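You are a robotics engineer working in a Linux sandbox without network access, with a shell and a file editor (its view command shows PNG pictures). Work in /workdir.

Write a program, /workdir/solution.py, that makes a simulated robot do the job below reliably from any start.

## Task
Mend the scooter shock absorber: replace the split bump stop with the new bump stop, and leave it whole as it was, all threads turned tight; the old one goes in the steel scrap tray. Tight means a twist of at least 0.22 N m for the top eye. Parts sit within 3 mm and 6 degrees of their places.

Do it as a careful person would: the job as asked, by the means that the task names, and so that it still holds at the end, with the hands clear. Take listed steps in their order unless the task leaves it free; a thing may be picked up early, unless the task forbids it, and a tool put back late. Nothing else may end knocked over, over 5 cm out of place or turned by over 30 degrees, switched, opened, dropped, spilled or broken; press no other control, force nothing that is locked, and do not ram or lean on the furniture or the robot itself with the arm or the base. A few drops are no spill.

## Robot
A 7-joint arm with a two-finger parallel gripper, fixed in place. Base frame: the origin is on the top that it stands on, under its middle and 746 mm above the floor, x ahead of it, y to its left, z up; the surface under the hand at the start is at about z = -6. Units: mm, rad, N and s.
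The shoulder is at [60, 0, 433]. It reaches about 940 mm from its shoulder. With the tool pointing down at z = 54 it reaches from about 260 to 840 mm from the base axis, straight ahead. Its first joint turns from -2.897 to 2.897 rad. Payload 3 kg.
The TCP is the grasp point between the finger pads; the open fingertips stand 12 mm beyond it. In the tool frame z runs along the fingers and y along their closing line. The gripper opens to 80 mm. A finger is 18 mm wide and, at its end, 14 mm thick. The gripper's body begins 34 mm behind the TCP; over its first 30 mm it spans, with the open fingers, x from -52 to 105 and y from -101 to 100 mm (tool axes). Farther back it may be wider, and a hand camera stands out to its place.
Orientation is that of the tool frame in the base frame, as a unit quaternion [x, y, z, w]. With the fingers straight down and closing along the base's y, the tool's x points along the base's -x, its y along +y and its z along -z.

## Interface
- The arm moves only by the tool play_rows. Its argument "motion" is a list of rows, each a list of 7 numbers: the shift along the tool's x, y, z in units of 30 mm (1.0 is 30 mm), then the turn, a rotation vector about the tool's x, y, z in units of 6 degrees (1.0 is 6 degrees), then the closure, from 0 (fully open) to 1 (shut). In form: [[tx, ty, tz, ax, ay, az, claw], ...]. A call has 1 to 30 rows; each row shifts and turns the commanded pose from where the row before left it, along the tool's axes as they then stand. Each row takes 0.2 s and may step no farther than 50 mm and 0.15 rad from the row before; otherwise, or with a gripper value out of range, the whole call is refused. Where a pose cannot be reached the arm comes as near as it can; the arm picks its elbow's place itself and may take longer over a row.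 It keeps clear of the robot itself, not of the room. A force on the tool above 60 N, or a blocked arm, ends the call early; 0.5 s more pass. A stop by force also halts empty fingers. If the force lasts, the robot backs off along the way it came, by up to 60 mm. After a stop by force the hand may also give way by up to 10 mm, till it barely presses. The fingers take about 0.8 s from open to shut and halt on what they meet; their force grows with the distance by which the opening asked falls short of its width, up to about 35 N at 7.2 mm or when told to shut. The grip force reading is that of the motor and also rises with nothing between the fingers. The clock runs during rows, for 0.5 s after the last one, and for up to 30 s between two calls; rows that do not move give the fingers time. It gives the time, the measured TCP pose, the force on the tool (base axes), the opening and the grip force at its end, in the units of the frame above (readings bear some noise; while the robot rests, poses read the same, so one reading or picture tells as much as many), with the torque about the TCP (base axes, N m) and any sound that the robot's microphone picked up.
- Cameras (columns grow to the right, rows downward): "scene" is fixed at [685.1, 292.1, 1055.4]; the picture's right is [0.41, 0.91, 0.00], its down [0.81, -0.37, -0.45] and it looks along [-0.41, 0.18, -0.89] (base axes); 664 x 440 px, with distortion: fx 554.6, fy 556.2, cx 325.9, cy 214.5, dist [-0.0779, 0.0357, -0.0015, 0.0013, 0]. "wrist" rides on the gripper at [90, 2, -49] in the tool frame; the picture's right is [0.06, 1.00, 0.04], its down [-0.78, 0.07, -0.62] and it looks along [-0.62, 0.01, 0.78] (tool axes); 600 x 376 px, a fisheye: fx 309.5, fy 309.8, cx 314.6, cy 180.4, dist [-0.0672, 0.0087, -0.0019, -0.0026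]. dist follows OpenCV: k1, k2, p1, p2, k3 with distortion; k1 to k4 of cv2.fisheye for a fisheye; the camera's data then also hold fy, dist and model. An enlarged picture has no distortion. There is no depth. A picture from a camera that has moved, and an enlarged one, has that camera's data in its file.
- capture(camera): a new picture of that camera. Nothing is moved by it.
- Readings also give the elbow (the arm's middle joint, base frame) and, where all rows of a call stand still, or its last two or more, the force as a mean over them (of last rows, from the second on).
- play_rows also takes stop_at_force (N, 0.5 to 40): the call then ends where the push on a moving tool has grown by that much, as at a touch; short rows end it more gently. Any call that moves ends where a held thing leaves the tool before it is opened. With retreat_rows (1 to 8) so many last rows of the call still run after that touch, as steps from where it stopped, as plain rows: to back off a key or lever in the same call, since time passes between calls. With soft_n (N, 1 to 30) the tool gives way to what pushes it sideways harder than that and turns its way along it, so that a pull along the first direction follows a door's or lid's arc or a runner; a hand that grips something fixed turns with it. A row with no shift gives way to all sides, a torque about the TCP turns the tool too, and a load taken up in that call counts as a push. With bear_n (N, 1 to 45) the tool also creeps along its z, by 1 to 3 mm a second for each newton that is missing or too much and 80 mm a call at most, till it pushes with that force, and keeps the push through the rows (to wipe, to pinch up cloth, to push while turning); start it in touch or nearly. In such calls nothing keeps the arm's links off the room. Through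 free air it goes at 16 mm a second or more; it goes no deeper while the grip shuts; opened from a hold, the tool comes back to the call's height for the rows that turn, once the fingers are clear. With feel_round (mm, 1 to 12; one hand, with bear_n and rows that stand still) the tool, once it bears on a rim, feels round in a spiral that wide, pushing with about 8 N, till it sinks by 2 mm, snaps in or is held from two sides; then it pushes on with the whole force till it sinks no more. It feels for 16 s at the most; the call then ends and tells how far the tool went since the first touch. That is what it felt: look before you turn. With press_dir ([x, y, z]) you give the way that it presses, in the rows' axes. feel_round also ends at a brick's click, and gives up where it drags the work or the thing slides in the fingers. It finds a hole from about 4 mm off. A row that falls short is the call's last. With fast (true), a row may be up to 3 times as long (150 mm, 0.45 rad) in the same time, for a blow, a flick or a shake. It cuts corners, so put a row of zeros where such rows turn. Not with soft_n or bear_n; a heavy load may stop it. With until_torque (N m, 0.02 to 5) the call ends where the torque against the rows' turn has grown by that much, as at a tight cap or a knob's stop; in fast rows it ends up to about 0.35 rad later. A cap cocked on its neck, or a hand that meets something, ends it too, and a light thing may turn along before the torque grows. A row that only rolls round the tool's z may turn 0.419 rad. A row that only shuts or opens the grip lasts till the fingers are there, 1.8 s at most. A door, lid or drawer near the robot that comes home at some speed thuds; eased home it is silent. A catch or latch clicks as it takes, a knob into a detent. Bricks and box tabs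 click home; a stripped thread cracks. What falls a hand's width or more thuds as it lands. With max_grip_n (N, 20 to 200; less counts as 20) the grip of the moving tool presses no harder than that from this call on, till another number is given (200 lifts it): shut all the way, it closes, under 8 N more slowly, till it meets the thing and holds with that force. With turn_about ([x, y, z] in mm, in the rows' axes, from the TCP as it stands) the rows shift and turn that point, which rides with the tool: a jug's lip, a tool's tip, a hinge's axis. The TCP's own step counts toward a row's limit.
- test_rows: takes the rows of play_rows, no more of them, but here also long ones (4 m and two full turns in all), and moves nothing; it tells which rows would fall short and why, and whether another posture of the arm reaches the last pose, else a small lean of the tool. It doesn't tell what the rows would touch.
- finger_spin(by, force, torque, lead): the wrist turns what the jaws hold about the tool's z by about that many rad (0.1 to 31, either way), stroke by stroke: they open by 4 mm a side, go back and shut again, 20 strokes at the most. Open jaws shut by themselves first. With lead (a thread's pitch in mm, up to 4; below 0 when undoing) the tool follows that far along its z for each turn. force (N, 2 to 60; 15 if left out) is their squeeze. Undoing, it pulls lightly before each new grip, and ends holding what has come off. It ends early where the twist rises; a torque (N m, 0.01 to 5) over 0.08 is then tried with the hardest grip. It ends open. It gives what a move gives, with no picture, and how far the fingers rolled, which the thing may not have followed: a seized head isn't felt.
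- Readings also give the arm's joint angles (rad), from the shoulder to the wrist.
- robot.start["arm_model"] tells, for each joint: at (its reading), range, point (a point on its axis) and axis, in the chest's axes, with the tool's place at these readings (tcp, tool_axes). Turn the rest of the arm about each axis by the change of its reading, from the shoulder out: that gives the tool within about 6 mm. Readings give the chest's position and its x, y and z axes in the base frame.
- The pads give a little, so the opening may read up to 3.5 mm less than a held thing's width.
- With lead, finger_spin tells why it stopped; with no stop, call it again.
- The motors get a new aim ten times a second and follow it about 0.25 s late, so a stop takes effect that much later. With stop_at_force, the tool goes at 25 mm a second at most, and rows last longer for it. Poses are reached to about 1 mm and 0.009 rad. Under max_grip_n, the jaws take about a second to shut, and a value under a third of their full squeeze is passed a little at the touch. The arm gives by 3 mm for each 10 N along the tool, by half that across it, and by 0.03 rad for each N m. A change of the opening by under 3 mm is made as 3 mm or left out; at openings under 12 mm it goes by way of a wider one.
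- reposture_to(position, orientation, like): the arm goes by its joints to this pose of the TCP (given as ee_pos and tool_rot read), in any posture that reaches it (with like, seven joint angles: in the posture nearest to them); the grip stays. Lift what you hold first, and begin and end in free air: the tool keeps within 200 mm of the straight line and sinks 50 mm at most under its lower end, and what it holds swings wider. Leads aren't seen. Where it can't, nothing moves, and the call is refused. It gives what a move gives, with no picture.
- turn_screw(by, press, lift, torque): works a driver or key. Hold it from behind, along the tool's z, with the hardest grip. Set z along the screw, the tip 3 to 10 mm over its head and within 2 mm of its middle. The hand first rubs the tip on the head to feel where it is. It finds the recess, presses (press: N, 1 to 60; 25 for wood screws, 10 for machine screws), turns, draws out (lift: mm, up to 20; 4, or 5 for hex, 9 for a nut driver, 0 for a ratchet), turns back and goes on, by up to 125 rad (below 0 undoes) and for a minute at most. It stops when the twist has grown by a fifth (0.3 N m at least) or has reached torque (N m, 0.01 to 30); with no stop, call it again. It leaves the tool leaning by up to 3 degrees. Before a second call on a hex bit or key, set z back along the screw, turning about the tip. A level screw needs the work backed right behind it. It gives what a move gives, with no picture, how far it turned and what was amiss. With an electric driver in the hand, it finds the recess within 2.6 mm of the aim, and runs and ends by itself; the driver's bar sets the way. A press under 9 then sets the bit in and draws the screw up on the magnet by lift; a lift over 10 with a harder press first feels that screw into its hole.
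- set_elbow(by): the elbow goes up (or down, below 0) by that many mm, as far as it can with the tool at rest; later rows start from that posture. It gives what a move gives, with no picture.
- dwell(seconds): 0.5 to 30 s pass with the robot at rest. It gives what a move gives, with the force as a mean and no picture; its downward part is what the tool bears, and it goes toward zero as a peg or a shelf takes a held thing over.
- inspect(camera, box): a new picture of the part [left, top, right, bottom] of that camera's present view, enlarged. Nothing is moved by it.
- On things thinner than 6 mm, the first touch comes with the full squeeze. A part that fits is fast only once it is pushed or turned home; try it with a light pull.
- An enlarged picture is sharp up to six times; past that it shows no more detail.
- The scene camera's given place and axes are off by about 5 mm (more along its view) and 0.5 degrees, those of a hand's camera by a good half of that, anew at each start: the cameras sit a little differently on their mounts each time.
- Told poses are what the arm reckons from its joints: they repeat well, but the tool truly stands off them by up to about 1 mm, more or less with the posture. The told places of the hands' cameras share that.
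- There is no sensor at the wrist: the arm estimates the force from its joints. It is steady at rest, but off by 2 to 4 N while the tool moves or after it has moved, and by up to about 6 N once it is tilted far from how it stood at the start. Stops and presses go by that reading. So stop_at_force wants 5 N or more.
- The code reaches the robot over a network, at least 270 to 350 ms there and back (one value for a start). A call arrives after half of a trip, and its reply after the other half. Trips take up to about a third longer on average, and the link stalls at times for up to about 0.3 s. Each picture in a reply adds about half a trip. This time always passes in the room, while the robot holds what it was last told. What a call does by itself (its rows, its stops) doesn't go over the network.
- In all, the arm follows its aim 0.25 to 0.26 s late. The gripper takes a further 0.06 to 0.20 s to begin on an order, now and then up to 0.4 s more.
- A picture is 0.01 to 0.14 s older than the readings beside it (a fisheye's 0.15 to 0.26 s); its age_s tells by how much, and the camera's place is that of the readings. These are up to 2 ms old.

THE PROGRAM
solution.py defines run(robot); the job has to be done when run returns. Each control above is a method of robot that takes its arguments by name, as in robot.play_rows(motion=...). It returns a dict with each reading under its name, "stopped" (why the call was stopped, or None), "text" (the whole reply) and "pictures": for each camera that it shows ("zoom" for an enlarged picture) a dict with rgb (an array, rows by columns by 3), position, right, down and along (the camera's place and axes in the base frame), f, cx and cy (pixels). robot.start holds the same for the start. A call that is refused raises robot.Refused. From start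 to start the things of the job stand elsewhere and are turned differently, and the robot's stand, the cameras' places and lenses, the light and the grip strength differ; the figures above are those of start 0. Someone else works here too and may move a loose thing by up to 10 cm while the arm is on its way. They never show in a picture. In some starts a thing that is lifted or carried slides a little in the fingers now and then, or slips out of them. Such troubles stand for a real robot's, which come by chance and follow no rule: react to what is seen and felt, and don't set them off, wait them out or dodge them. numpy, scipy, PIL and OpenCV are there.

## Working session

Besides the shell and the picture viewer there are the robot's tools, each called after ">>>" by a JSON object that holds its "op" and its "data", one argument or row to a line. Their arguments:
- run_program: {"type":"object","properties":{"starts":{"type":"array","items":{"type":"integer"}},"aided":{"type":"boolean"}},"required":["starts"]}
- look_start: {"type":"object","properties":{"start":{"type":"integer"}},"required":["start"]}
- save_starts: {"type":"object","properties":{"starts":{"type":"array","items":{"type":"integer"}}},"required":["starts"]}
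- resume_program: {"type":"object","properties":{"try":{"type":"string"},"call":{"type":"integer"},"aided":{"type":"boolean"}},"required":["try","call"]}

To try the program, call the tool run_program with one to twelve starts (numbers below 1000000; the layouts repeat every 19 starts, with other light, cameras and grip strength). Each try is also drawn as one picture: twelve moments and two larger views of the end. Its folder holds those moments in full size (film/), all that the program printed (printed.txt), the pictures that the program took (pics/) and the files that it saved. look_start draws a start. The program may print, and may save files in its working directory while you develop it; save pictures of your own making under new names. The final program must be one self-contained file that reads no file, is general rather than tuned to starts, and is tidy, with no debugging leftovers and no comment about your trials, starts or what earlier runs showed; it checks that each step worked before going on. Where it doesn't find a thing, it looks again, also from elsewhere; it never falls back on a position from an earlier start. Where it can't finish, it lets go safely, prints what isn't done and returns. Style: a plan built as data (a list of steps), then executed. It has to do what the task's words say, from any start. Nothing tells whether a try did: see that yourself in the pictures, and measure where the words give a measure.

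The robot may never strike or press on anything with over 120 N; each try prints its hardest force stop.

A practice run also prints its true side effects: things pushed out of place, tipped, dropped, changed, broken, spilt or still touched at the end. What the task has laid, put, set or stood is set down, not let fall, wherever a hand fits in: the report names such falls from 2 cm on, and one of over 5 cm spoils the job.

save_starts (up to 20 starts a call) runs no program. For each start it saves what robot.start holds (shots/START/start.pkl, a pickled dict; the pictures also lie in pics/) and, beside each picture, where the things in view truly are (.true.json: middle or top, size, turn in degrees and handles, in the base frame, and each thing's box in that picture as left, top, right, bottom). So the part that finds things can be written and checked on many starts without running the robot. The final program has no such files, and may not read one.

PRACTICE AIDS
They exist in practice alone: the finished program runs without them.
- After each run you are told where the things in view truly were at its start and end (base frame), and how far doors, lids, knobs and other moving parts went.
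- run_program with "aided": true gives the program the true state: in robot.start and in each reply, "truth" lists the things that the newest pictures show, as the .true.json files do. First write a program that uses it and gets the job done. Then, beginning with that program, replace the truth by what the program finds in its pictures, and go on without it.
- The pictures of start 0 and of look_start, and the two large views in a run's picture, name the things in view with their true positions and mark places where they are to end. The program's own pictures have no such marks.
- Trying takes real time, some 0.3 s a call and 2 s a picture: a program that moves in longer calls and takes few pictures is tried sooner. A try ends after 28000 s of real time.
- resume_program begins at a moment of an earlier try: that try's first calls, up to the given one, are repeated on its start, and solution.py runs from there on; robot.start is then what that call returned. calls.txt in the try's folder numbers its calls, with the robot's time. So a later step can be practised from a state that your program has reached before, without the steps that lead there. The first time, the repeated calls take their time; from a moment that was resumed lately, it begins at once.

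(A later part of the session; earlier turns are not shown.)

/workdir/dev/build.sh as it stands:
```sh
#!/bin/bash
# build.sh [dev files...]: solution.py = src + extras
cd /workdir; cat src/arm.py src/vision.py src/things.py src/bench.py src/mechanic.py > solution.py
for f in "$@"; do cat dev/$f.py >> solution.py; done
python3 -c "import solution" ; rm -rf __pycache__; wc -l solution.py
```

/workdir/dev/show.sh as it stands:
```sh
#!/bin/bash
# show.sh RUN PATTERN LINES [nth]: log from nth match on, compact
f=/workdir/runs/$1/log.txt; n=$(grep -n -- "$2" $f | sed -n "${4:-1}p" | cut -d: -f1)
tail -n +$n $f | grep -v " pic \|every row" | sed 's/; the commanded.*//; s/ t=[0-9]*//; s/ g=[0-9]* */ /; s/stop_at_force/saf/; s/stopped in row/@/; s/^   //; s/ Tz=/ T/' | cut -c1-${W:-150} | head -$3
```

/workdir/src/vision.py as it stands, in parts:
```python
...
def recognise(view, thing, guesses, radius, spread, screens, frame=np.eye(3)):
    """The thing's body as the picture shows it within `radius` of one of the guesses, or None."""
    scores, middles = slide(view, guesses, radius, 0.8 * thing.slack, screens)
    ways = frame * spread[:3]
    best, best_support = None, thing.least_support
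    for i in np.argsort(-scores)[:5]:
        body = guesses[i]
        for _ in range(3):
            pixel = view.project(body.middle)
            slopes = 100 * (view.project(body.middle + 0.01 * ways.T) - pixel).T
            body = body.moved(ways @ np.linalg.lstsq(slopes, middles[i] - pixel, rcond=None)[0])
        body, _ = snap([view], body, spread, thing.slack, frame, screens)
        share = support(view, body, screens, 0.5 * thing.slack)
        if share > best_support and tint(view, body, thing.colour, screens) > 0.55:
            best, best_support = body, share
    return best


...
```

```bash
cd /workdir && sed -n 1,330p src/mechanic.py
```

```text
LOOKOUT_Z = 400.0
LOOKOUT_LEAN = 0.5
LOOKOUTS = [(150.0, 0.0, 0.0), (-60.0, -100.0, 0.0), (0.0, 0.0, -1.5)]     # outward, aside, twist
MORE_LOOKOUTS = [(60.0, -260.0, -0.8), (60.0, 260.0, 0.8), (0.0, 0.0, 1.5), (-40.0, 0.0, 3.0)]
LEANS = (0.0, -0.2, -0.4, 0.25, 0.5, 0.7, 0.8, np.pi / 2)


class Mechanic:
    """The steps of the job. Each looks how things stand first, so that it can be repeated after a mishap."""

    def __init__(self, robot):
        self.robot, self.arm = robot, Arm(robot)
        self.first_view, self.first_pose = View(robot.start["pictures"]["wrist"]), (self.arm.pos, self.arm.rot)
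        self.hand_solids = hand_solids((self.first_view.position - self.arm.pos) @ self.arm.rot)
        self.mount = np.zeros(6)
        self.bench = None
        self.part = self.held = None    # the part in the fingers, and its body in the tool's axes
        self.free_run = 0.0             # how far the eye turns on its thread, at least, before it is tight
        self.unreached = []             # directions of the fingers in which the arm fell short

    # Looking

    def capture(self, camera="wrist"):
        return self.robot.capture(camera=camera)["pictures"][camera]

    def enlarge(self, point, radius):
        """An enlarged picture of what lies round a point, from the wrist camera."""
        view, (pos, rot) = self.first_view, self.first_pose
        point = pos + rot @ self.arm.rot.T @ (point - self.arm.pos)
        half = np.clip(radius * view.density(point), 45, view.size[1] // 2 - 1)
        middle = np.clip(view.project(point), half, view.size - half)
        box = np.r_[middle - half, middle + half].astype(int).tolist()
        return self.robot.inspect(camera="wrist", box=box)["pictures"]["zoom"]

    def view_of(self, body, margin):
        radius = np.linalg.norm(body.hull - body.middle, axis=1).max() + margin
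        return View(self.enlarge(body.middle, radius), self.mount)

    def hand(self, pos, rot, opening):
        return Body(finger_solids(round(opening)) + self.hand_solids, pos, rot)

    def fingers(self):
        return Body(finger_solids(round(self.arm.width)), self.arm.pos, self.arm.rot)

    def lookouts(self, middle, places=LOOKOUTS):
        """Takes the camera from one high place over the table to the next."""
        arm = self.arm
        yaw, distance = arm.rest_yaw(middle), apart(middle, arm.shoulder)
        for outward, aside, twist in places:
            distant = np.clip(distance + outward, 280.0, 580.0)
            pos = at_height(arm.shoulder - turn(UP * yaw) @ [distant, aside, 0.0], LOOKOUT_Z)
            above = at_height(arm.aim_pos, max(LOOKOUT_Z, arm.aim_pos[2]))
            lean = LOOKOUT_LEAN * (twist < 2.0)
            arm.move((above, hand_rot(hand_yaw(arm.aim_rot), lean)), (pos, hand_rot(yaw + twist, lean)), rest=2)
            if arm.reading["stopped"]:
                raise Failed("the way to a lookout was blocked")
            yield self.capture()

    def find_on_table(self, thing, point):
        guesses = self.bench.rests(thing, point)
        spread = [8.0, 8.0, 1.5 * (thing is not TRAY), 0.0, 0.0, 0.2, 0.03 * (thing is TRAY)]
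        return recognise(self.view_of(guesses[0], 25.0), thing, guesses, 20.0, spread, [self.fingers()])

    def find_on_rod(self, part, upside_down):
        bench, seated = self.bench, self.bench.seated(part)
        rots = [turn(UP * yaw) for yaw in YAWS / 2] if part is EYE else [turn(LEFT * np.pi * upside_down)]
        lifts = np.arange(0.0, bench.tip[2] - seated.pos[2], 8.0 if part is EYE else 3.0)
        guesses = [seated.moved(UP * lift, rot, seated.middle) for lift in lifts for rot in rots]
        return recognise(self.view_of(seated.moved(UP * 8.0), 18.0), part, guesses, 4.0,
                         [0.5, 0.5, 4.0, 0.02, 0.02, 0.2], [bench.rod, self.fingers()])

    def find_in_hand(self):
        """Measures how the part lies in the fingers, in which it may have slid."""
        pos, rot, strain = self.arm.pos, self.arm.rot, np.ones(3)
        if self.part.soft:
            strain[1] = (self.arm.width + 0.5) / (self.part.width * self.bench.scale)
        expected = self.held.moved(pos, rot * strain)
        waist = expected.place(UP * self.part.waist)
        guesses = [expected.moved(rot=turn(rot[:, 1] * tilt), about=waist) for tilt in np.arange(-8, 9) * 0.06]
        body = recognise(self.view_of(expected, 14.0), self.part, guesses, 9.0 + 0.15 * self.part.height,
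                         [3.0, 0.4, 3.0, 0.01, 0.15, 0.01], [self.fingers()], rot)
        if body is not None:
            self.held = body.moved(-pos).moved(rot=(rot / strain).T)

    def take_stock(self, *wanted):
        """Looks over the table for missing things, and whether the others still lie where they were."""
        bench = self.bench
        unsure = {thing: body.middle for thing, body in bench.things.items() if not bench.on_rod(body)}
        unsure |= {thing: None for thing in wanted if thing not in bench.things}
        for count, picture in enumerate(self.lookouts(bench.tip, LOOKOUTS + MORE_LOOKOUTS), 1):
            view = View(picture, self.mount)
            for thing, last in list(unsure.items()):
                for point in [last] * (last is not None) + list(bench.strangers(view, thing, self.fingers())[:3]):
                    body = self.find_on_table(thing, point) if view.shows(view.project(point), 10.0) else None
                    if body is not None:
                        bench.things[thing] = body
                        del unsure[thing]
                        break
            missing = [thing.name for thing in wanted if thing not in bench.things]
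            if not missing and (not unsure or count >= len(LOOKOUTS)):
                return
        raise Failed(f"the {missing[0]} was not found")

    def check_rod(self, part):
        """Looks whether, and how, a part sits on the rod."""
        bench = self.bench
        last = bench.things.pop(part, bench.seated(part))
        above = at_height(bench.tip, max(bench.tip[2] + 10.0, bench.seated(part).top) + 32.0)
        self.go(above, hand_rot(self.arm.rest_yaw(above)))
        body = self.find_on_rod(part, last.axis[2] < 0.0 and not part.reversible)
        if body is not None:
            bench.things[part] = body.moved(UP * max(0.0, bench.seated(part).bottom - body.bottom))
        return body is not None

    def check_table(self, thing, rot):
        """Looks from close above whether a thing lies where it should, and notes how it lies."""
        expected = self.bench.things[thing]
        self.go(at_height(expected.middle, expected.top + (70.0 if thing is TRAY else 45.0)), rot)
        body = self.find_on_table(thing, expected.middle)
        if body is None:
            del self.bench.things[thing]
            self.take_stock(thing)
            return False
        self.bench.things[thing] = body
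        return np.linalg.norm(body.middle - expected.middle) < 8.0

    # Moving

    def route(self, pos, rot):
        """A way to a pose: up, across with the fingers down and clear of all that stands, and down."""
        start, start_rot = self.arm.aim_pos, self.arm.aim_rot
        if apart(start, pos) < 25.0 and np.linalg.norm(rotvec(rot @ start_rot.T)) < 0.35:
            return [(at_height(pos if pos[2] < start[2] else start, max(pos[2], start[2])), rot), (pos, rot)]
        rots = [start_rot, hand_rot(hand_yaw(start_rot)), hand_rot(hand_yaw(rot)), rot]
        load = [self.hand(np.zeros(3), np.eye(3), 0.0)] + [self.held] * self.arm.holding
        hang = -min(body.moved(rot=each).bottom for body in load for each in rots)
        z = max(self.bench.summit() + hang + 25.0, pos[2])
        ends = [at_height(start, max(z, start[2]))] * 2 + [at_height(pos, z)] * 2
        return [*zip(ends, rots), (pos, rot)]

    def go(self, pos, rot):
        stopped = self.arm.move(*self.route(pos, rot), speed=28.0 if self.arm.holding else 35.0, rest=2)
        if stopped:
            self.unreached.append(rot[:, 2])
            raise Failed(f"the hand was held up on its way: {stopped}")

    def choose(self, options, obstacles):
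        """The best of the (cost, position, rotation, opening) options that the hand has room and reach for."""
        arm, bench, queue = self.arm, self.bench, []
        now = arm.twist(arm.aim_pos, hand_yaw(arm.aim_rot))
        for i, (cost, pos, rot, _) in enumerate(options):
            twist = arm.twist(pos, hand_yaw(rot))
            outward = -rot[:, 2] @ heading(arm.rest_yaw(pos))
            cost += 100.0 * max(0.0, outward - apart(pos, arm.shoulder) / 900.0)
            cost += 60.0 * sum(rot[:, 2] @ way > 0.93 for way in self.unreached if way[2] > -0.95)
            if abs(twist - arm.MID_TWIST) < 2.7:
                heapq.heappush(queue, (cost + 2.0 * abs(twist) + abs(twist - now), i, False))
        while queue:
            cost, i, has_room = heapq.heappop(queue)
            _, pos, rot, opening = options[i]
            if has_room:
                if arm.reaches(*self.route(pos, rot)):
                    return pos, rot, opening
                continue
            hand = self.hand(pos, rot, opening)
            if hand.bottom > bench.level + 1.0 and hand.gap(bench.rod) > 1.0:
                room = min(hand.gap(body) for body in obstacles)
                if room > -3.0:
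                    heapq.heappush(queue, (cost + max(0.0, 14.0 - room) ** 2 / 4, i, True))
        raise Failed("the hand has no room or no reach there")

    def approach(self, thing, plan):
        """Goes over a thing on the table, planning anew until it is seen to lie where it was; returns the plan."""
        for _ in range(5):
            if self.check_table(thing, plan()[1]):
                return plan()
        raise Failed(f"the {thing.name} does not stay where it is")

    # Handling

    def grips(self, part, body):
        """The ways to take a part, with the jaws closing level and across its axis."""
        bench, options = self.bench, []
        standing = abs(body.axis[2]) > 0.75
        along = bearing(body.rot[:, 0] if standing else body.axis)
        yaws = YAWS + self.arm.rest_yaw(body.pos) if standing and part is not EYE else (along, along + np.pi)
        ends = [body]
        if part.reversible and not standing:
            ends.append(body.moved(rot=turn(body.rot[:, 1] * np.pi), about=body.place(UP * part.height / 2)))
        height, waist = part.height * bench.scale, part.waist * bench.scale
        highest = height - waist + FINGERTIP - min(0.45 * height, 9.0)
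        under_palm = bench.tip[2] + 2.5 - PALM - bench.seated(part).pos[2] - waist
        leans = LEANS[:1] if part is EYE and bench.on_rod(body) else LEANS
        for end, yaw, lean, spare in product(ends, yaws, leans, (20.0, 7.0)):
            rot, pos = hand_rot(yaw, lean), end.place(UP * part.waist)
            righted = abs(lean_for(end.axis @ rot))
            floor = max(end.bottom, bench.level) if end.axis[2] > 0.75 and part is not OLD_STOP else bench.level
            rise = max(0.0, floor + 2.0 + FINGERTIP * np.cos(lean) + 9.0 * abs(np.sin(lean)) - pos[2])
            if righted < 0.6:
                rise = max(rise, min(under_palm, highest))
            cost = 25.0 * (lean ** 2 + min(righted, 1.9) ** 2) + 100.0 * (righted > 1.9) - spare
            opening = min(np.ptp(body.hull @ rot[:, 1]) + spare, FULL_OPENING)
            options.append((cost, pos + UP * rise, rot, opening))
        return options

    def shut_on(self, part):
        """Shuts the jaws; on the fixed eye they close in stages, so as not to strike it."""
        width = part.width * self.bench.scale
        if part is EYE and self.bench.on_rod(self.bench.things[EYE]):
            self.arm.jaws(width + 5.0, width + 1.0)
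        self.arm.jaws(0.0, max_grip_n=part.squeeze)
        if self.arm.width < 0.6 * width:
            raise Failed(f"the jaws missed the {part.name}")
        self.arm.holding = True

    def take(self, part):
        """Takes hold of a part that has just been seen on the rod, or that lies on the table."""
        arm, bench = self.arm, self.bench
        on_rod = bench.on_rod(bench.things[part])

        def grip():
            options = self.grips(part, bench.things[part])
            *pose, arm.opening = self.choose(options, bench.obstacles(part, absorber=not on_rod))
            return pose

        pos, rot = grip() if on_rod else self.approach(part, grip)
        body = bench.things[part]
        self.go(at_height(pos, max(bench.tip[2] * on_rod, body.top) + 24.0), rot)
        arm.close_in(pos + UP * 4.0, rot)
        arm.shift(-UP * 4.0, stop_at_force=10)
        self.shut_on(part)
        held = body.moved(-arm.pos).moved(rot=arm.rot.T)
        if part.reversible and held.place(UP * part.height / 2) @ held.axis > 0:
            held = held.moved(rot=turn(held.rot[:, 1] * np.pi), about=held.place(UP * part.height / 2))
        self.part, self.held = part, held.moved(-LEFT * held.middle[1])

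    def lift(self):
        """Lifts the held part off the rod or the table."""
        arm, bench = self.arm, self.bench
        body = self.held.moved(arm.pos, arm.rot)
        rise = max(bench.tip[2] + 8.0 - body.bottom, 0.0) if bench.on_rod(body) else 15.0
        bench.things.pop(self.part, None)
        top = arm.aim_pos + UP * rise
        if all(arm.move((top, arm.aim_rot), speed=5.0, stop_at_force=25) for _ in range(3)):
            raise Failed(f"the {self.part.name} does not come free")

    def pose_over(self, point, yaw, lean=None):
        """The hand's pose that stands the held part on a point; one held by its foot goes upside down."""
        if lean is None:
            lean = lean_for(self.held.axis)
            lean = lean if abs(lean) < 1.9 else wrap(lean + np.pi)
        rot = hand_rot(yaw, lean)
        body = self.held.moved(rot=rot)
        return point - at_height(body.pos if body.axis[2] > 0.99 else body.middle, body.bottom), rot

    def set_down(self, pos, rot):
        """Lowers the held part until it touches, lets go and rises."""
        arm = self.arm
        self.go(pos + UP * 10.0, rot)
        if not arm.sink(pos[2] - 9.0, 5, speed=2.0):
            raise Failed(f"the {self.part.name} found nothing to stand on")
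        self.let_go()

    def let_go(self):
        arm = self.arm
        body = self.bench.things[self.part] = self.held.moved(arm.pos, arm.rot)
        arm.jaws(arm.width + 16.0)
        arm.move((at_height(arm.aim_pos, max(body.top + 24.0, arm.aim_pos[2])), arm.aim_rot), speed=10.0)

    def park(self):
        """Stands the held part on a free spot of the table."""
        arm, bench = self.arm, self.bench
        options = []
        for spot, yaw in product(islice(bench.parking_spots(arm.shoulder), 5), YAWS):
            pos, rot = self.pose_over(spot + UP * 4.0, yaw)
            options.append((0.3 * apart(spot, bench.tip), pos, rot, arm.width + 20.0))
        pos, rot, _ = self.choose(options, bench.obstacles())
        spot = at_height(self.held.moved(pos, rot).middle, bench.level)
        self.go(pos + UP * 25.0, rot)
        self.find_in_hand()
        self.set_down(*self.pose_over(spot, hand_yaw(rot)))
        self.check_table(self.part, rot)

    def put_on_rod(self):
        """Lowers the held part over the rod, to its seat or as far as the hand can follow it."""
        arm, bench, part = self.arm, self.bench, self.part
        seat = bench.seated(part).pos

        def lowest(yaw):
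            pos, rot = self.pose_over(seat, yaw)
            while self.hand(pos, rot, FULL_OPENING).gap(bench.rod) < 1.5:
                pos = pos + UP * 0.5
            return pos, rot

        pos, rot = lowest(0.0)
        options = [(0.0, seat + spin @ (pos - seat), spin @ rot, arm.width + 16.0)
                   for spin in turn(np.outer(YAWS + arm.rest_yaw(seat), UP))]
        yaw = hand_yaw(self.choose(options, bench.obstacles(absorber=False))[1])
        for _ in range(3):
            self.go(*self.pose_over(bench.tip + UP * 22.0, yaw))
            self.find_in_hand()
            self.go(*self.pose_over(bench.tip + UP * 20.0, yaw))
            arm.close_in(*self.pose_over(bench.tip + UP * 3.0, yaw))
            end, home = lowest(yaw)[0][2], self.pose_over(seat, yaw)[0][2]
            for _ in range(3):
                arm.sink(end if end > home else end - 2.0, 8)
                if arm.pos[2] < end + (9.0 if part is EYE else 2.5):
                    return
                arm.play([arm.STILL] * 3, bear_n=8, feel_round=3, press_dir=(-arm.aim_rot[2]).tolist())
        raise Failed(f"the {part.name} does not go onto the rod")

    # Screwing

    def wind(self, angle, spin=0.4, torque=None):
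        """Turns the held eye, stroke by stroke, clockwise if the angle is positive, or until it bears a torque."""
        arm, tip, way, done = self.arm, self.bench.tip, np.sign(angle), 0.0
        while abs(angle) - done > 0.01:
            twist = arm.twist(tip, hand_yaw(arm.aim_rot))
            stroke = min(way * (twist - arm.MID_TWIST) + np.pi / 2, abs(angle) - done, 29.9 * spin)
            if stroke < 0.01:
                arm.jaws(2.3 * EYE.width * self.bench.scale)
                arm.roll(-way * np.pi)
                self.shut_on(EYE)
                continue
            limit = {"until_torque": max(torque - arm.torque, 0.1)} if torque else {}
            if arm.roll(way * stroke, way * stroke * PITCH / (2 * np.pi), spin, **limit):
                return
            done += stroke
```

```bash
cd /workdir && sed -n 330,800p src/mechanic.py
```

```text
            done += stroke

    def comes_off(self):
        """Pulls lightly on the eye; if it follows, it stays lifted."""
        z = self.arm.pos[2]
        pull = UP * (z + 4.5 - self.arm.aim_pos[2])
        self.arm.shift(pull, rest=2)
        if self.arm.pos[2] > z + 2.5:
            return True
        self.arm.shift(-pull)
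        return False

    def unscrew(self):
        """Undoes the held eye until it comes off."""
        arm = self.arm
        turned = max(self.free_run, 0.3)
        self.wind(-0.3, spin=0.06)
        self.wind(0.3 - turned)
        while turned < 20 * np.pi:
            stroke = wrap(arm.MID_TWIST + np.pi / 2 - arm.twist(self.bench.tip, hand_yaw(arm.aim_rot)), 1.6, np.pi)
            self.wind(-stroke)
            if self.comes_off():
                self.free_run = self.free_run or turned
                return
            turned += stroke
        raise Failed("the top eye does not come off")

    def screw_home(self):
        """Runs the held eye down its thread until it stalls and, at rest, bears well over the torque asked."""
        arm = self.arm
        gap = self.bench.things[EYE].pos[2] - self.bench.seated(EYE).pos[2]
        arm.shift(-UP)
        self.wind(np.clip((gap - 1.0) / PITCH * 2 * np.pi, 0.0, max(self.free_run - 1.2, 0.0)))
        for _ in range(5):
            self.wind(5 * np.pi, spin=0.05, torque=TIGHTENING_TORQUE)
            for _ in range(4):
                arm.roll(0.015)
                if arm.torque > TIGHTENING_TORQUE:
                    return
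        raise Failed("the top eye does not get tight")

    # The steps

    def survey(self):
        """Finds the absorber, measures it and the camera's mount, and maps the table round it."""
        arm = self.arm
        middle = spot_absorber([View(picture) for picture in self.robot.start["pictures"].values()])
        if middle is None:
            ahead = arm.shoulder - heading(arm.rest_yaw(arm.pos)) * 400.0
            middle = spot_absorber([View(each) for picture in self.lookouts(ahead)
                                    for each in (picture, self.capture("scene"))])
        wide = [] if middle is None else list(self.lookouts(middle))
        middle = spot_absorber([View(picture) for picture in wide]) if wide else None
        if middle is None:
            raise Failed("the shock absorber was not found")
        yaw, pictures, rough = arm.rest_yaw(middle), [], None
        for twist, z in ((-1.5, 350.0), (-1.5, 258.0), (0.0, 258.0), (1.55, 258.0), (3.1, 258.0), (1.55, 350.0)):
            arm.move((at_height(middle, z), hand_rot(yaw + twist)), rest=2)
            pictures.append(self.enlarge(at_height(middle, 130.0), 85.0))
            rough = rough or triangulate(
                [View(picture) for picture in wide + pictures],
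                [Body(BASE_SOLIDS, middle, turn(UP * angle), size)
                 for angle in np.arange(0.0, np.pi, 0.06) for size in (0.9, 0.95, 1.0, 1.05, 1.1)],
                18.0, [Body([Solid(28.0, 45.0, 200.0)], middle)])
        base, eye, self.mount = measure_absorber(pictures, rough)

        crown = eye.place(UP * EYE.height)
        arm.opening = 0.0
        arm.move((crown + UP * (FINGERTIP + 16.0), hand_rot(wrap(bearing(eye.rot[:, 0]), yaw, np.pi))), speed=20.0)
        if not arm.sink(crown[2] + FINGERTIP - 14.0, 5, speed=2.0):
            raise Failed("the top of the absorber was not felt")
        error = UP * (arm.pos[2] - FINGERTIP - crown[2])
        arm.shift(UP * 15.0)
        arm.opening = FULL_OPENING
        self.mount[:3] += error @ View(pictures[0]).axes
        self.bench = Bench(base.moved(error), eye.moved(error), [View(picture, self.mount) for picture in wide])

    def find_spares(self):
        self.take_stock(TRAY, NEW_STOP)

    def locate(self, part):
        """Makes sure where a part is; tells whether that is on the rod."""
        bench = self.bench
        if part not in bench.things or bench.on_rod(bench.things[part]):
            if self.check_rod(part):
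                return True
            self.take_stock(part)
        return False

    def remove(self, part):
        if self.locate(part):
            self.take(part)
            if part is EYE:
                self.unscrew()
            self.lift()
            self.park()

    def scrap(self, part):
        arm, bench = self.arm, self.bench
        self.locate(part)
        self.take(part)
        self.lift()

        def into_tray():
            tray = bench.things[TRAY]
            options = [(30.0 * lean + 0.3 * abs(along),
                        *self.pose_over(tray.place([along, 0.0, 6.0]), yaw, lean), arm.width + 16.0)
                       for along, lean, yaw in product((0.0, -25.0, 25.0), (0.0, 0.3, 0.6), YAWS[::2])]
            return self.choose(options, bench.obstacles(but=TRAY))[:2]

        pos, rot = self.approach(TRAY, into_tray)
        self.set_down(pos, rot)
        self.check_table(part, rot)
        if not bench.in_tray(part):
            raise Failed(f"the {part.name} is not in the tray")

    def fit(self, part):
        for _ in range(4):
            if self.locate(part) and (part is EYE or self.bench.is_seated(part)):
                return
            self.take(part)
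            self.lift()
            self.put_on_rod()
            self.let_go()
        raise Failed(f"the {part.name} does not sit in its place")

    def tighten(self, part):
        """Screws the eye tight. Where it ends out of line with the lower mount, its thread is started anew."""
        arm, bench = self.arm, self.bench
        for tries_left in (3, 2, 1, 0):
            self.fit(part)
            started_at = bearing(bench.things[part].rot[:, 0])
            self.take(part)
            self.screw_home()
            self.let_go()
            if not self.check_rod(part) or not bench.is_seated(part):
                raise Failed("the top eye is not screwed home")
            askew = wrap(bearing(bench.things[part].rot[:, 0]) - bearing(bench.base.rot[:, 0]), 0.0, np.pi)
            if abs(askew) < 0.07 or not tries_left:
                return
            self.take(part)
            self.unscrew()
            arm.move((arm.aim_pos, hand_rot(wrap(started_at - askew, hand_yaw(arm.aim_rot) - 1.0, np.pi))))
            arm.sink(arm.pos[2] - 10.0, 6, speed=2.0)
            self.let_go()

    def withdraw(self):
        self.arm.shift(UP * 100.0)

    def recover(self):
        """Puts down what the fingers hold and takes the open hand clear."""
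        arm = self.arm
        with suppress(Failed, self.robot.Refused):
            if arm.holding and self.part not in self.bench.things:
                self.lift()
                self.park()
        with suppress(Failed):
            if arm.holding:
                arm.sink(self.bench.level, 6, speed=4.0)
                self.let_go()
        arm.jaws(max(arm.width, 45.0))
        arm.move((at_height(arm.aim_pos, max(arm.aim_pos[2], 270.0)), arm.aim_rot), speed=20.0)


PLAN = [
    ("survey the absorber and the table", Mechanic.survey),
    ("find the scrap tray and the new bump stop", Mechanic.find_spares),
    ("unscrew the top eye", Mechanic.remove, EYE),
    ("take off the top plate", Mechanic.remove, PLATE),
    ("take off the coil spring", Mechanic.remove, SPRING),
    ("take off the dust sleeve", Mechanic.remove, SLEEVE),
    ("take off the stop ring", Mechanic.remove, RING),
    ("put the split bump stop in the scrap tray", Mechanic.scrap, OLD_STOP),
    ("fit the new bump stop", Mechanic.fit, NEW_STOP),
    ("fit the stop ring", Mechanic.fit, RING),
    ("fit the dust sleeve", Mechanic.fit, SLEEVE),
    ("fit the coil spring", Mechanic.fit, SPRING),
    ("fit the top plate", Mechanic.fit, PLATE),
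    ("screw the top eye on tight", Mechanic.tighten, EYE),
    ("take the hand clear", Mechanic.withdraw),
]
ATTEMPTS = 6


def run(robot):
    mechanic = Mechanic(robot)
    for done, (title, step, *parts) in enumerate(PLAN):
        for _ in range(ATTEMPTS):
            try:
                step(mechanic, *parts)
                break
            except (Failed, robot.Refused) as trouble:
                print(f"{title}: {trouble}")
                mechanic.recover()
        else:
            print("Not done:", "; ".join(title for title, *_ in PLAN[done:]))
            return
    print("The shock absorber is mended.")
```

```bash
cd /workdir && sed -i 's/tint(view, body, thing.colour, screens) > 0.55/tint(view, body, thing.colour, screens) > 0.5/' src/vision.py && dev/build.sh logger hooks && ls runs
```

```text
1404 solution.py
002_start0
003_start0
004_start0
005_start0
006_start8
008_start0
009_start0
010_start0
011_start1
011_start14
011_start16
011_start2
011_start26
011_start6
011_start8
011_start9
012_start0
012_start1
012_start14
012_start16
012_start2
012_start3
012_start4
012_start8
013_start0
013_start1
013_start10
013_start11
013_start12
013_start13
013_start15
013_start17
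013_start18
013_start2
013_start5
013_start7
```

>>> {"op": "run_program", "data": {
  "starts": [0,3,4,6,8,9,10,11,13,14,15,18],
  "aided": true
}}

```text
start 0: the program ran to its end; ended at 1105 s after 586 calls; force stops 0; side effects: none; picture: runs/014_start0/film.png
truly, at the start (base frame, mm): spring seat middle [219.0, 372.0, 61.0], turned 49.0 degrees; new bump stop middle [250.0, 476.0, 3.0], turned 123.0 degrees; dust sleeve middle [219.0, 372.0, 101.0], turned 49.0 degrees; coil spring middle [219.0, 372.0, 106.0], turned 49.0 degrees; top plate middle [219.0, 372.0, 151.0], turned 49.0 degrees; top eye middle [219.0, 372.0, 181.0], turned 49.0 degrees; scrap top [381.0, 664.0, -3.0], turned 31.0 degrees
truly, at the end (base frame, mm): spring seat middle [219.0, 372.0, 61.0], turned 49.0 degrees; coil spring middle [219.0, 374.0, 106.0], turned 52.0 degrees; top plate middle [218.0, 371.0, 151.0], turned 41.0 degrees; top eye middle [219.0, 372.0, 181.0], turned 52.0 degrees; split bump stop middle [382.0, 672.0, 7.0], turned 42.0 degrees; scrap top [382.0, 665.0, -3.0], turned 31.0 degrees; leaflet middle [80.0, 530.0, 132.0], turned 47.0 degrees
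The shock absorber is mended.

start 3: the program ran to its end; ended at 973 s after 531 calls; force stops 0; side effects: none; picture: runs/014_start3/film.png
truly, at the start (base frame, mm): spring seat middle [175.0, 408.0, 56.0], turned 48.0 degrees; new bump stop middle [317.0, 335.0, -1.0], turned 29.0 degrees; dust sleeve middle [175.0, 408.0, 96.0], turned 48.0 degrees; coil spring middle [175.0, 408.0, 100.0], turned 48.0 degrees; top plate middle [175.0, 408.0, 144.0], turned 48.0 degrees; top eye middle [175.0, 408.0, 173.0], turned 48.0 degrees; scrap top [358.0, 527.0, -6.0], turned -50.0 degrees
truly, at the end (base frame, mm): spring seat middle [175.0, 408.0, 56.0], turned 48.0 degrees; dust sleeve middle [176.0, 409.0, 96.0], turned 46.0 degrees; coil spring middle [176.0, 409.0, 100.0], turned 51.0 degrees; top plate middle [176.0, 408.0, 144.0], turned 47.0 degrees; top eye middle [175.0, 408.0, 173.0], turned -132.0 degrees; split bump stop middle [364.0, 539.0, 3.0], turned 36.0 degrees; scrap top [358.0, 527.0, -6.0], turned -50.0 degrees; leaflet middle [-2.0, 637.0, 125.0], turned 53.0 degrees; steel scrap tray middle [358.0, 527.0, 2.0], turned -50.0 degrees
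unscrew the top eye: the hand was held up on its way: out of reach
The shock absorber is mended.

start 4: the program ran to its end; ended at 642 s after 361 calls; force stops 0; side effects: none; picture: runs/014_start4/film.png
truly, at the start (base frame, mm): spring seat middle [283.0, 281.0, 59.0], turned 40.0 degrees; new bump stop middle [335.0, 391.0, 1.0], turned -155.0 degrees; coil spring middle [283.0, 281.0, 103.0], turned 40.0 degrees; top plate middle [283.0, 281.0, 148.0], turned 40.0 degrees; top eye middle [283.0, 281.0, 177.0], turned 40.0 degrees; scrap top [508.0, 321.0, -4.0], turned 104.0 degrees; leaflet middle [89.0, 494.0, 128.0], turned 26.0 degrees
truly, at the end (base frame, mm): spring seat middle [283.0, 281.0, 59.0], turned 40.0 degrees; dust sleeve middle [283.0, 281.0, 99.0], turned 45.0 degrees; coil spring middle [283.0, 282.0, 103.0], turned 35.0 degrees; top plate middle [283.0, 281.0, 148.0], turned 40.0 degrees; top eye middle [244.0, 214.0, 4.0], turned -100.0 degrees; split bump stop middle [518.0, 327.0, 5.0], turned 18.0 degrees; scrap top [508.0, 321.0, -4.0], turned 104.0 degrees; leaflet middle [89.0, 494.0, 128.0], turned 26.0 degrees; steel scrap tray middle [508.0, 321.0, 4.0], turned 104.0 degrees
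unscrew the top eye: the part slipped out of the fingers
take off the stop ring: the part slipped out of the fingers
fit the stop ring: the part slipped out of the fingers
screw the top eye on tight: the hand has no room or no reach there
screw the top eye on tight: the hand has no room or no reach there
screw the top eye on tight: the hand has no room or no reach there
screw the top eye on tight: the hand has no room or no reach there
screw the top eye on tight: the hand has no room or no reach there
screw the top eye on tight: the hand has no room or no reach there
Not done: screw the top eye on tight; take the hand clear

start 6: the program ran to its end; ended at 1020 s after 539 calls; force stops 1, the hardest at 60 N; side effects: none; picture: runs/014_start6/film.png
truly, at the start (base frame, mm): spring seat middle [277.0, 506.0, 60.0], turned 41.0 degrees; new bump stop middle [294.0, 442.0, 3.0], turned -140.0 degrees; coil spring middle [277.0, 506.0, 103.0], turned 41.0 degrees; top plate middle [277.0, 506.0, 148.0], turned 41.0 degrees; top eye middle [277.0, 506.0, 177.0], turned 41.0 degrees; scrap top [418.0, 668.0, -2.0], turned -105.0 degrees
truly, at the end (base frame, mm): spring seat middle [277.0, 506.0, 60.0], turned 42.0 degrees; coil spring middle [277.0, 507.0, 103.0], turned 50.0 degrees; top plate middle [277.0, 507.0, 148.0], turned 37.0 degrees; top eye middle [277.0, 506.0, 177.0], turned 42.0 degrees; split bump stop middle [422.0, 676.0, 7.0], turned 38.0 degrees; scrap top [418.0, 668.0, -2.0], turned -105.0 degrees; steel scrap tray middle [418.0, 668.0, 6.0], turned -105.0 degrees; leaflet middle [83.0, 755.0, 120.0], turned 52.0 degrees
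The shock absorber is mended.

start 8: the program ran to its end; ended at 973 s after 517 calls; force stops 0; side effects: none; picture: runs/014_start8/film.png
truly, at the start (base frame, mm): spring seat middle [262.0, 387.0, 58.0], turned 50.0 degrees; new bump stop middle [426.0, 481.0, 6.0], turned -125.0 degrees; dust sleeve middle [262.0, 387.0, 94.0], turned 50.0 degrees; coil spring middle [262.0, 387.0, 98.0], turned 50.0 degrees; top plate middle [262.0, 387.0, 138.0], turned 50.0 degrees; top eye middle [262.0, 387.0, 165.0], turned 50.0 degrees; scrap top [493.0, 593.0, 1.0], turned -64.0 degrees; leaflet middle [146.0, 604.0, 127.0], turned 59.0 degrees; steel scrap tray middle [493.0, 593.0, 9.0], turned -64.0 degrees
truly, at the end (base frame, mm): spring seat middle [262.0, 387.0, 58.0], turned 50.0 degrees; dust sleeve middle [263.0, 387.0, 94.0], turned 54.0 degrees; coil spring middle [263.0, 387.0, 98.0], turned 44.0 degrees; top plate middle [262.0, 388.0, 138.0], turned 51.0 degrees; top eye middle [262.0, 387.0, 165.0], turned 53.0 degrees; split bump stop middle [497.0, 599.0, 10.0], turned 46.0 degrees; scrap top [493.0, 593.0, 1.0], turned -64.0 degrees; leaflet middle [146.0, 604.0, 127.0], turned 59.0 degrees; steel scrap tray middle [493.0, 593.0, 10.0], turned -64.0 degrees
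The shock absorber is mended.

start 9: the program ran to its end; ended at 626 s after 340 calls; force stops 0; side effects: none; picture: runs/014_start9/film.png
truly, at the start (base frame, mm): spring seat middle [105.0, 429.0, 61.0], turned 50.0 degrees; new bump stop middle [100.0, 572.0, 4.0], turned -43.0 degrees; coil spring middle [105.0, 429.0, 104.0], turned 50.0 degrees; top plate middle [105.0, 429.0, 148.0], turned 50.0 degrees; top eye middle [105.0, 429.0, 177.0], turned 50.0 degrees; scrap top [328.0, 579.0, -1.0], turned -154.0 degrees; leaflet middle [-61.0, 594.0, 139.0], turned 49.0 degrees
truly, at the end (base frame, mm): spring seat middle [105.0, 429.0, 61.0], turned 50.0 degrees; steel stop ring middle [105.0, 429.0, 124.0], turned 28.0 degrees; dust sleeve middle [105.0, 429.0, 100.0], turned 51.0 degrees; coil spring middle [105.0, 428.0, 104.0], turned 45.0 degrees; top plate middle [-5.0, 445.0, 1.0], turned 71.0 degrees; top eye middle [244.0, 468.0, 19.0], turned -105.0 degrees; split bump stop middle [334.0, 588.0, 8.0], turned 24.0 degrees; scrap top [328.0, 579.0, -1.0], turned -154.0 degrees; leaflet middle [-61.0, 594.0, 139.0], turned 49.0 degrees
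fit the top plate: the jaws missed the top plate
fit the top plate: the hand has no room or no reach there
fit the top plate: the hand has no room or no reach there
fit the top plate: the hand has no room or no reach there
fit the top plate: the hand has no room or no reach there
fit the top plate: the hand has no room or no reach there
Not done: fit the top plate; screw the top eye on tight; take the hand clear

start 10: the program ran to its end; ended at 987 s after 509 calls; force stops 0; side effects: none; picture: runs/014_start10/film.png
truly, at the start (base frame, mm): spring seat middle [146.0, 421.0, 57.0], turned 51.0 degrees; new bump stop middle [99.0, 514.0, 3.0], turned -153.0 degrees; dust sleeve middle [146.0, 421.0, 95.0], turned 51.0 degrees; coil spring middle [146.0, 421.0, 99.0], turned 51.0 degrees; top plate middle [146.0, 421.0, 141.0], turned 51.0 degrees; top eye middle [146.0, 421.0, 169.0], turned 51.0 degrees; scrap top [228.0, 568.0, -2.0], turned -173.0 degrees; leaflet middle [-89.0, 622.0, 130.0], turned 39.0 degrees; steel scrap tray middle [228.0, 568.0, 6.0], turned -173.0 degrees
truly, at the end (base frame, mm): spring seat middle [146.0, 421.0, 57.0], turned 51.0 degrees; dust sleeve middle [146.0, 422.0, 95.0], turned 63.0 degrees; coil spring middle [146.0, 423.0, 99.0], turned 44.0 degrees; top plate middle [146.0, 422.0, 141.0], turned 48.0 degrees; top eye middle [146.0, 421.0, 169.0], turned 55.0 degrees; split bump stop middle [228.0, 573.0, 7.0], turned 39.0 degrees; scrap top [228.0, 568.0, -2.0], turned -173.0 degrees; steel scrap tray middle [228.0, 568.0, 6.0], turned -173.0 degrees; leaflet middle [-89.0, 622.0, 130.0], turned 39.0 degrees
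The shock absorber is mended.

start 11: the program ran to its end; ended at 1299 s after 693 calls; force stops 0; side effects: none; picture: runs/014_start11/film.png
truly, at the start (base frame, mm): spring seat middle [308.0, 398.0, 54.0], turned 42.0 degrees; new bump stop middle [455.0, 569.0, 1.0], turned -102.0 degrees; dust sleeve middle [308.0, 398.0, 91.0], turned 42.0 degrees; coil spring middle [308.0, 398.0, 95.0], turned 42.0 degrees; top plate middle [308.0, 398.0, 136.0], turned 42.0 degrees; top eye middle [308.0, 398.0, 163.0], turned 42.0 degrees; scrap top [522.0, 509.0, -4.0], turned -45.0 degrees; leaflet middle [178.0, 672.0, 128.0], turned 52.0 degrees
truly, at the end (base frame, mm): spring seat middle [308.0, 398.0, 54.0], turned 42.0 degrees; coil spring middle [309.0, 399.0, 95.0], turned 39.0 degrees; top plate middle [308.0, 399.0, 136.0], turned 43.0 degrees; top eye middle [308.0, 398.0, 163.0], turned 41.0 degrees; split bump stop middle [527.0, 516.0, 5.0], turned 44.0 degrees; scrap top [522.0, 509.0, -4.0], turned -45.0 degrees; leaflet middle [178.0, 672.0, 128.0], turned 52.0 degrees; steel scrap tray middle [522.0, 509.0, 5.0], turned -45.0 degrees
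The shock absorber is mended.

start 13: the program ran to its end; ended at 1335 s after 678 calls; force stops 0; side effects: none; picture: runs/014_start13/film.png
truly, at the start (base frame, mm): spring seat middle [320.0, 455.0, 55.0], turned 43.0 degrees; new bump stop middle [223.0, 361.0, 2.0], turned -1.0 degrees; dust sleeve middle [320.0, 455.0, 92.0], turned 43.0 degrees; coil spring middle [320.0, 455.0, 95.0], turned 43.0 degrees; top plate middle [320.0, 455.0, 137.0], turned 43.0 degrees; top eye middle [320.0, 455.0, 165.0], turned 170.0 degrees; scrap top [438.0, 600.0, -2.0], turned -104.0 degrees; fork oil bottle cap middle [-340.0, 373.0, 154.0], turned 92.0 degrees
truly, at the end (base frame, mm): spring seat middle [320.0, 455.0, 55.0], turned 43.0 degrees; dust sleeve middle [319.0, 455.0, 92.0], turned 40.0 degrees; coil spring middle [319.0, 456.0, 95.0], turned 40.0 degrees; top plate middle [320.0, 455.0, 136.0], turned 49.0 degrees; top eye middle [320.0, 455.0, 164.0], turned 42.0 degrees; split bump stop middle [442.0, 607.0, 6.0], turned 42.0 degrees; scrap top [438.0, 601.0, -2.0], turned -104.0 degrees; steel scrap tray middle [438.0, 601.0, 6.0], turned -104.0 degrees; leaflet middle [135.0, 682.0, 128.0], turned 51.0 degrees
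unscrew the top eye: the part slipped out of the fingers
The shock absorber is mended.

start 14: the program ran to its end; ended at 520 s after 273 calls; force stops 0; side effects: none; picture: runs/014_start14/film.png
truly, at the start (base frame, mm): spring seat middle [240.0, 497.0, 61.0], turned 49.0 degrees; new bump stop middle [482.0, 552.0, 1.0], turned -89.0 degrees; dust sleeve middle [240.0, 497.0, 103.0], turned 49.0 degrees; coil spring middle [240.0, 497.0, 107.0], turned 49.0 degrees; top plate middle [240.0, 497.0, 154.0], turned 49.0 degrees; top eye middle [240.0, 497.0, 185.0], turned 49.0 degrees; scrap top [366.0, 648.0, -5.0], turned -180.0 degrees; fork oil bottle cap middle [-368.0, 355.0, 154.0], turned 8.0 degrees; fork oil bottle middle [-368.0, 355.0, 76.0], turned 8.0 degrees
truly, at the end (base frame, mm): spring seat middle [240.0, 497.0, 61.0], turned 49.0 degrees; new bump stop middle [240.0, 497.0, 114.0], turned -72.0 degrees; steel stop ring middle [240.0, 497.0, 129.0], turned 51.0 degrees; dust sleeve middle [169.0, 471.0, 13.0], turned -50.0 degrees; coil spring middle [164.0, 374.0, 32.0], turned 54.0 degrees; top plate middle [362.0, 421.0, -3.0], turned 39.0 degrees; top eye middle [259.0, 353.0, 16.0], turned 60.0 degrees; split bump stop middle [369.0, 657.0, 5.0], turned 42.0 degrees; scrap top [366.0, 648.0, -5.0], turned -180.0 degrees; leaflet middle [130.0, 704.0, 123.0], turned 47.0 degrees; steel scrap tray middle [366.0, 648.0, 3.0], turned -180.0 degrees
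take off the dust sleeve: the part slipped out of the fingers
fit the dust sleeve: the hand has no room or no reach there
fit the dust sleeve: the hand has no room or no reach there
fit the dust sleeve: the hand has no room or no reach there
fit the dust sleeve: the hand has no room or no reach there
fit the dust sleeve: the hand has no room or no reach there
fit the dust sleeve: the hand has no room or no reach there
Not done: fit the dust sleeve; fit the coil spring; fit the top plate; screw the top eye on tight; take the hand clear

start 15: the program ran to its end; ended at 1091 s after 560 calls; force stops 0; side effects: none; picture: runs/014_start15/film.png
truly, at the start (base frame, mm): spring seat middle [156.0, 461.0, 65.0], turned 46.0 degrees; new bump stop middle [161.0, 577.0, 6.0], turned -152.0 degrees; coil spring middle [156.0, 461.0, 110.0], turned 46.0 degrees; top plate middle [156.0, 461.0, 156.0], turned 46.0 degrees; top eye middle [156.0, 461.0, 186.0], turned 46.0 degrees; scrap top [384.0, 424.0, 0.0], turned -178.0 degrees; steel scrap tray middle [384.0, 424.0, 8.0], turned -178.0 degrees
truly, at the end (base frame, mm): spring seat middle [156.0, 462.0, 65.0], turned 46.0 degrees; coil spring middle [156.0, 462.0, 110.0], turned 42.0 degrees; top plate middle [156.0, 461.0, 156.0], turned 47.0 degrees; top eye middle [156.0, 461.0, 186.0], turned 45.0 degrees; split bump stop middle [390.0, 435.0, 10.0], turned 27.0 degrees; scrap top [384.0, 425.0, 0.0], turned -178.0 degrees; leaflet middle [10.0, 685.0, 125.0], turned 67.0 degrees; steel scrap tray middle [384.0, 425.0, 8.0], turned -178.0 degrees
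put the split bump stop in the scrap tray: the split bump stop does not come free
put the split bump stop in the scrap tray: the split bump stop does not come free
put the split bump stop in the scrap tray: the split bump stop does not come free
The shock absorber is mended.

start 18: the program ran to its end; ended at 1216 s after 634 calls; force stops 0; side effects: none; picture: runs/014_start18/film.png
truly, at the start (base frame, mm): spring seat middle [292.0, 449.0, 65.0], turned 41.0 degrees; new bump stop middle [521.0, 495.0, 6.0], turned -148.0 degrees; dust sleeve middle [292.0, 449.0, 106.0], turned 41.0 degrees; coil spring middle [292.0, 449.0, 110.0], turned 41.0 degrees; top plate middle [292.0, 449.0, 157.0], turned 41.0 degrees; top eye middle [292.0, 449.0, 187.0], turned 41.0 degrees; scrap top [391.0, 613.0, 0.0], turned -64.0 degrees
truly, at the end (base frame, mm): spring seat middle [292.0, 449.0, 65.0], turned 41.0 degrees; dust sleeve middle [292.0, 449.0, 106.0], turned 38.0 degrees; coil spring middle [291.0, 450.0, 110.0], turned 41.0 degrees; top plate middle [292.0, 449.0, 156.0], turned 40.0 degrees; top eye middle [292.0, 449.0, 187.0], turned 38.0 degrees; split bump stop middle [394.0, 620.0, 10.0], turned 41.0 degrees; scrap top [391.0, 614.0, 0.0], turned -64.0 degrees; leaflet middle [95.0, 648.0, 123.0], turned 34.0 degrees; steel scrap tray middle [391.0, 614.0, 8.0], turned -64.0 degrees
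The shock absorber is mended.
```

```bash
cd /workdir && W=260 dev/show.sh 014_start4 "STEP screw the top" 45
```

```text
# STEP screw the top eye on tight call 349 free_run 21.42403153241851
# > take top eye
# FAILED in choose the hand has no room or no reach there
# STEPFAIL screw the top eye on tight the hand has no room or no reach there
# > recover
350 [1] p=[282.5,278.6,211.2] y=-128.6 tl=0.3 F=[-0.6,0.6,-3.8] T-0.12 w=64.2 
351 [4] p=[282.2,278.5,270.1] y=-128.6 tl=0.3 F=[-1.5,1.3,-3.3] T-0.13 w=64.2 
# STEP screw the top eye on tight call 351 free_run 21.42403153241851
# > take top eye
# FAILED in choose the hand has no room or no reach there
# STEPFAIL screw the top eye on tight the hand has no room or no reach there
# > recover
352 [1] p=[282.2,278.5,270.0] y=-128.6 tl=0.3 F=[-1.5,1.3,-3.3] T-0.13 w=64.2 
353 [1] p=[282.2,278.5,270.0] y=-128.6 tl=0.3 F=[-1.5,1.3,-3.3] T-0.13 w=64.2 
# STEP screw the top eye on tight call 353 free_run 21.42403153241851
# > take top eye
# FAILED in choose the hand has no room or no reach there
# STEPFAIL screw the top eye on tight the hand has no room or no reach there
# > recover
354 [1] p=[282.2,278.5,270.0] y=-128.6 tl=0.3 F=[-1.5,1.3,-3.3] T-0.13 w=64.2 
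355 [1] p=[282.2,278.5,270.0] y=-128.6 tl=0.3 F=[-1.5,1.3,-3.3] T-0.15 w=64.2 
# STEP screw the top eye on tight call 355 free_run 21.42403153241851
# > take top eye
# FAILED in choose the hand has no room or no reach there
# STEPFAIL screw the top eye on tight the hand has no room or no reach there
# > recover
356 [1] p=[282.2,278.5,270.0] y=-128.6 tl=0.3 F=[-1.5,1.2,-3.3] T-0.12 w=64.2 
357 [1] p=[282.2,278.5,270.0] y=-128.6 tl=0.3 F=[-1.5,1.3,-3.3] T-0.12 w=64.2 
# STEP screw the top eye on tight call 357 free_run 21.42403153241851
# > take top eye
# FAILED in choose the hand has no room or no reach there
# STEPFAIL screw the top eye on tight the hand has no room or no reach there
# > recover
358 [1] p=[282.2,278.5,270.0] y=-128.6 tl=0.3 F=[-1.5,1.2,-3.3] T-0.13 w=64.2 
359 [1] p=[282.2,278.5,270.0] y=-128.6 tl=0.3 F=[-1.5,1.3,-3.2] T-0.14 w=64.2 
# STEP screw the top eye on tight call 359 free_run 21.42403153241851
# > take top eye
# FAILED in choose the hand has no room or no reach there
# STEPFAIL screw the top eye on tight the hand has no room or no reach there
# > recover
360 [1] p=[282.2,278.5,270.0] y=-128.6 tl=0.3 F=[-1.5,1.2,-3.2] T-0.13 w=64.2 
361 [1] p=[282.2,278.5,270.0] y=-128.6 tl=0.3 F=[-1.5,1.2,-3.3] T-0.13 w=64.2 
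```

```bash
cd /workdir && W=260 dev/show.sh 014_start9 "STEP fit the top plate" 50
```

```text
# STEP fit the top plate call 303 free_run 28.0863261488688
# > take top plate
304 test_rows [11] would fall short: row 8, 9, 10, 11 (row 8: the arm would meet the robot's body; short by 22.0 mm and 0.0 rad; another posture of the arm reaches the last pose)
305 test_rows [11] would fall short: row 8, 9, 10, 11 (row 8: the arm would meet the robot's body; short by 20.0 mm and 0.0 rad; another posture of the arm reaches the last pose)
306 test_rows [13] would fall short: row 10, 11, 12, 13 (row 10: the arm would meet the robot's body; short by 31.0 mm and 0.0 rad; another posture of the arm reaches the last pose)
307 test_rows [14] would fall short: row 11, 12, 13, 14 (row 11: the arm would meet the robot's body; short by 11.0 mm and 0.0 rad; another posture of the arm reaches the last pose)
308 test_rows [13] would fall short: row 11, 12, 13 (row 11: the arm would meet the robot's body; short by 7.0 mm and 0.0 rad; another posture of the arm reaches the last pose)
# CHOSE [-24.5,361.4,9.9] twist 0.26 lean -0.2 open 68 room 14
310 [18] p=[-23.2,363.7,52.3] y=-61.9 tl=11.7 F=[-0.2,-1.0,1.2] T0.02 w=68.6 
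# TABLE top plate err [-0.8,-0.1,-0.5] yaw 0.5 tilt 0.0 (1.0, 1.0) true [-24,361,1] yaw 70 tilt 0
# CHOSE [-24.8,360.9,8.7] twist -0.0 lean 0.0 open 68 room 14
313 [8] p=[-23.6,362.8,31.5] y=-77.1 tl=0.2 F=[-0.2,-0.6,0.1] T-0.07 w=68.6 
314 [3] saf=10 p=[-23.8,362.9,24.0] y=-77.1 tl=0.2 F=[-0.5,-1.5,0.5] T0.0 w=68.6 
315 [3] saf=10 p=[-24.9,361.1,17.9] y=-76.7 tl=0.0 F=[-0.5,-1.3,0.2] T-0.04 w=68.6 
316 [3] saf=10 p=[-24.8,360.7,12.6] y=-76.7 tl=0.1 F=[0.6,-0.6,2.4] T-0.04 w=68.6 
317 [2] saf=10 p=[-25.0,360.5,8.6] y=-76.7 tl=0.0 F=[1.6,-0.8,2.1] T0.0 w=68.6 
318 [1] max_grip_n=30.0 p=[-25.0,360.6,8.3] y=-76.7 tl=0.0 F=[1.6,-1.0,2.3] T0.0 w=0.0 
# FAILED in take the jaws missed the top plate
# STEPFAIL fit the top plate the jaws missed the top plate
# > recover
319 [1] p=[-25.0,360.6,8.2] y=-76.7 tl=0.0 F=[1.6,-0.9,2.2] T-0.01 w=44.7 
320 [15] p=[-24.3,359.1,272.1] y=-76.7 tl=0.1 F=[0.4,-1.3,-1.7] T-0.03 w=44.7 
# STEP fit the top plate call 320 free_run 28.0863261488688
# > take top plate
# CHOSE [-24.8,360.9,8.7] twist -0.0 lean 0.0 open 68 room 14
322 [12] p=[-23.4,362.5,52.4] y=-76.7 tl=0.0 F=[-1.1,-0.8,0.2] T-0.03 w=68.7 
# TABLE top plate NONE true [-5,445,1] yaw 71 tilt 0
# > take_stock top plate
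324 [23] p=[120.6,577.6,401.9] y=-96.1 tl=28.7 F=[-1.6,-3.7,1.2] T0.01 w=68.7 
# TABLE scrap tray err [326.1,579.1,5.1] yaw 25.0 tilt 0.0 (0.89, 1.0) unseen
# TABLE top eye err [-0.8,-0.5,-1.2] yaw 75.0 tilt 0.0 (0.9, 0.88) true [244,468,19] yaw -105 tilt 0
# TABLE split bump stop err [-1.2,-0.1,-4.5] yaw -0.6 tilt 0.0 (0.87, 0.87) true [334,588,8] yaw 24 tilt 0
# TABLE top plate NONE true [-5,445,1] yaw 71 tilt 0
# TABLE top plate err [-1.7,-2.2,-1.6] yaw -0.1 tilt 0.0 (0.93, 1.0) true [-5,445,1] yaw 71 tilt 0
# FAILED in choose the hand has no room or no reach there
# STEPFAIL fit the top plate the hand has no room or no reach there
# > recover
331 [1] p=[120.6,577.6,401.8] y=-96.1 tl=28.7 F=[-1.5,-3.7,1.0] T0.0 w=68.7 
332 [1] p=[120.6,577.6,401.8] y=-96.1 tl=28.7 F=[-1.5,-3.7,1.4] T0.01 w=68.7 
# STEP fit the top plate call 332 free_run 28.0863261488688
# > take top plate
# FAILED in choose the hand has no room or no reach there
# STEPFAIL fit the top plate the hand has no room or no reach there
# > recover
333 [1] p=[120.6,577.6,401.8] y=-96.1 tl=28.7 F=[-1.4,-3.6,1.2] T0.0 w=68.7 
334 [1] p=[120.6,577.6,401.8] y=-96.1 tl=28.7 F=[-1.6,-4.0,1.1] T0.01 w=68.7 
# STEP fit the top plate call 334 free_run 28.0863261488688
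# > take top plate
# FAILED in choose the hand has no room or no reach there
# STEPFAIL fit the top plate the hand has no room or no reach there
```

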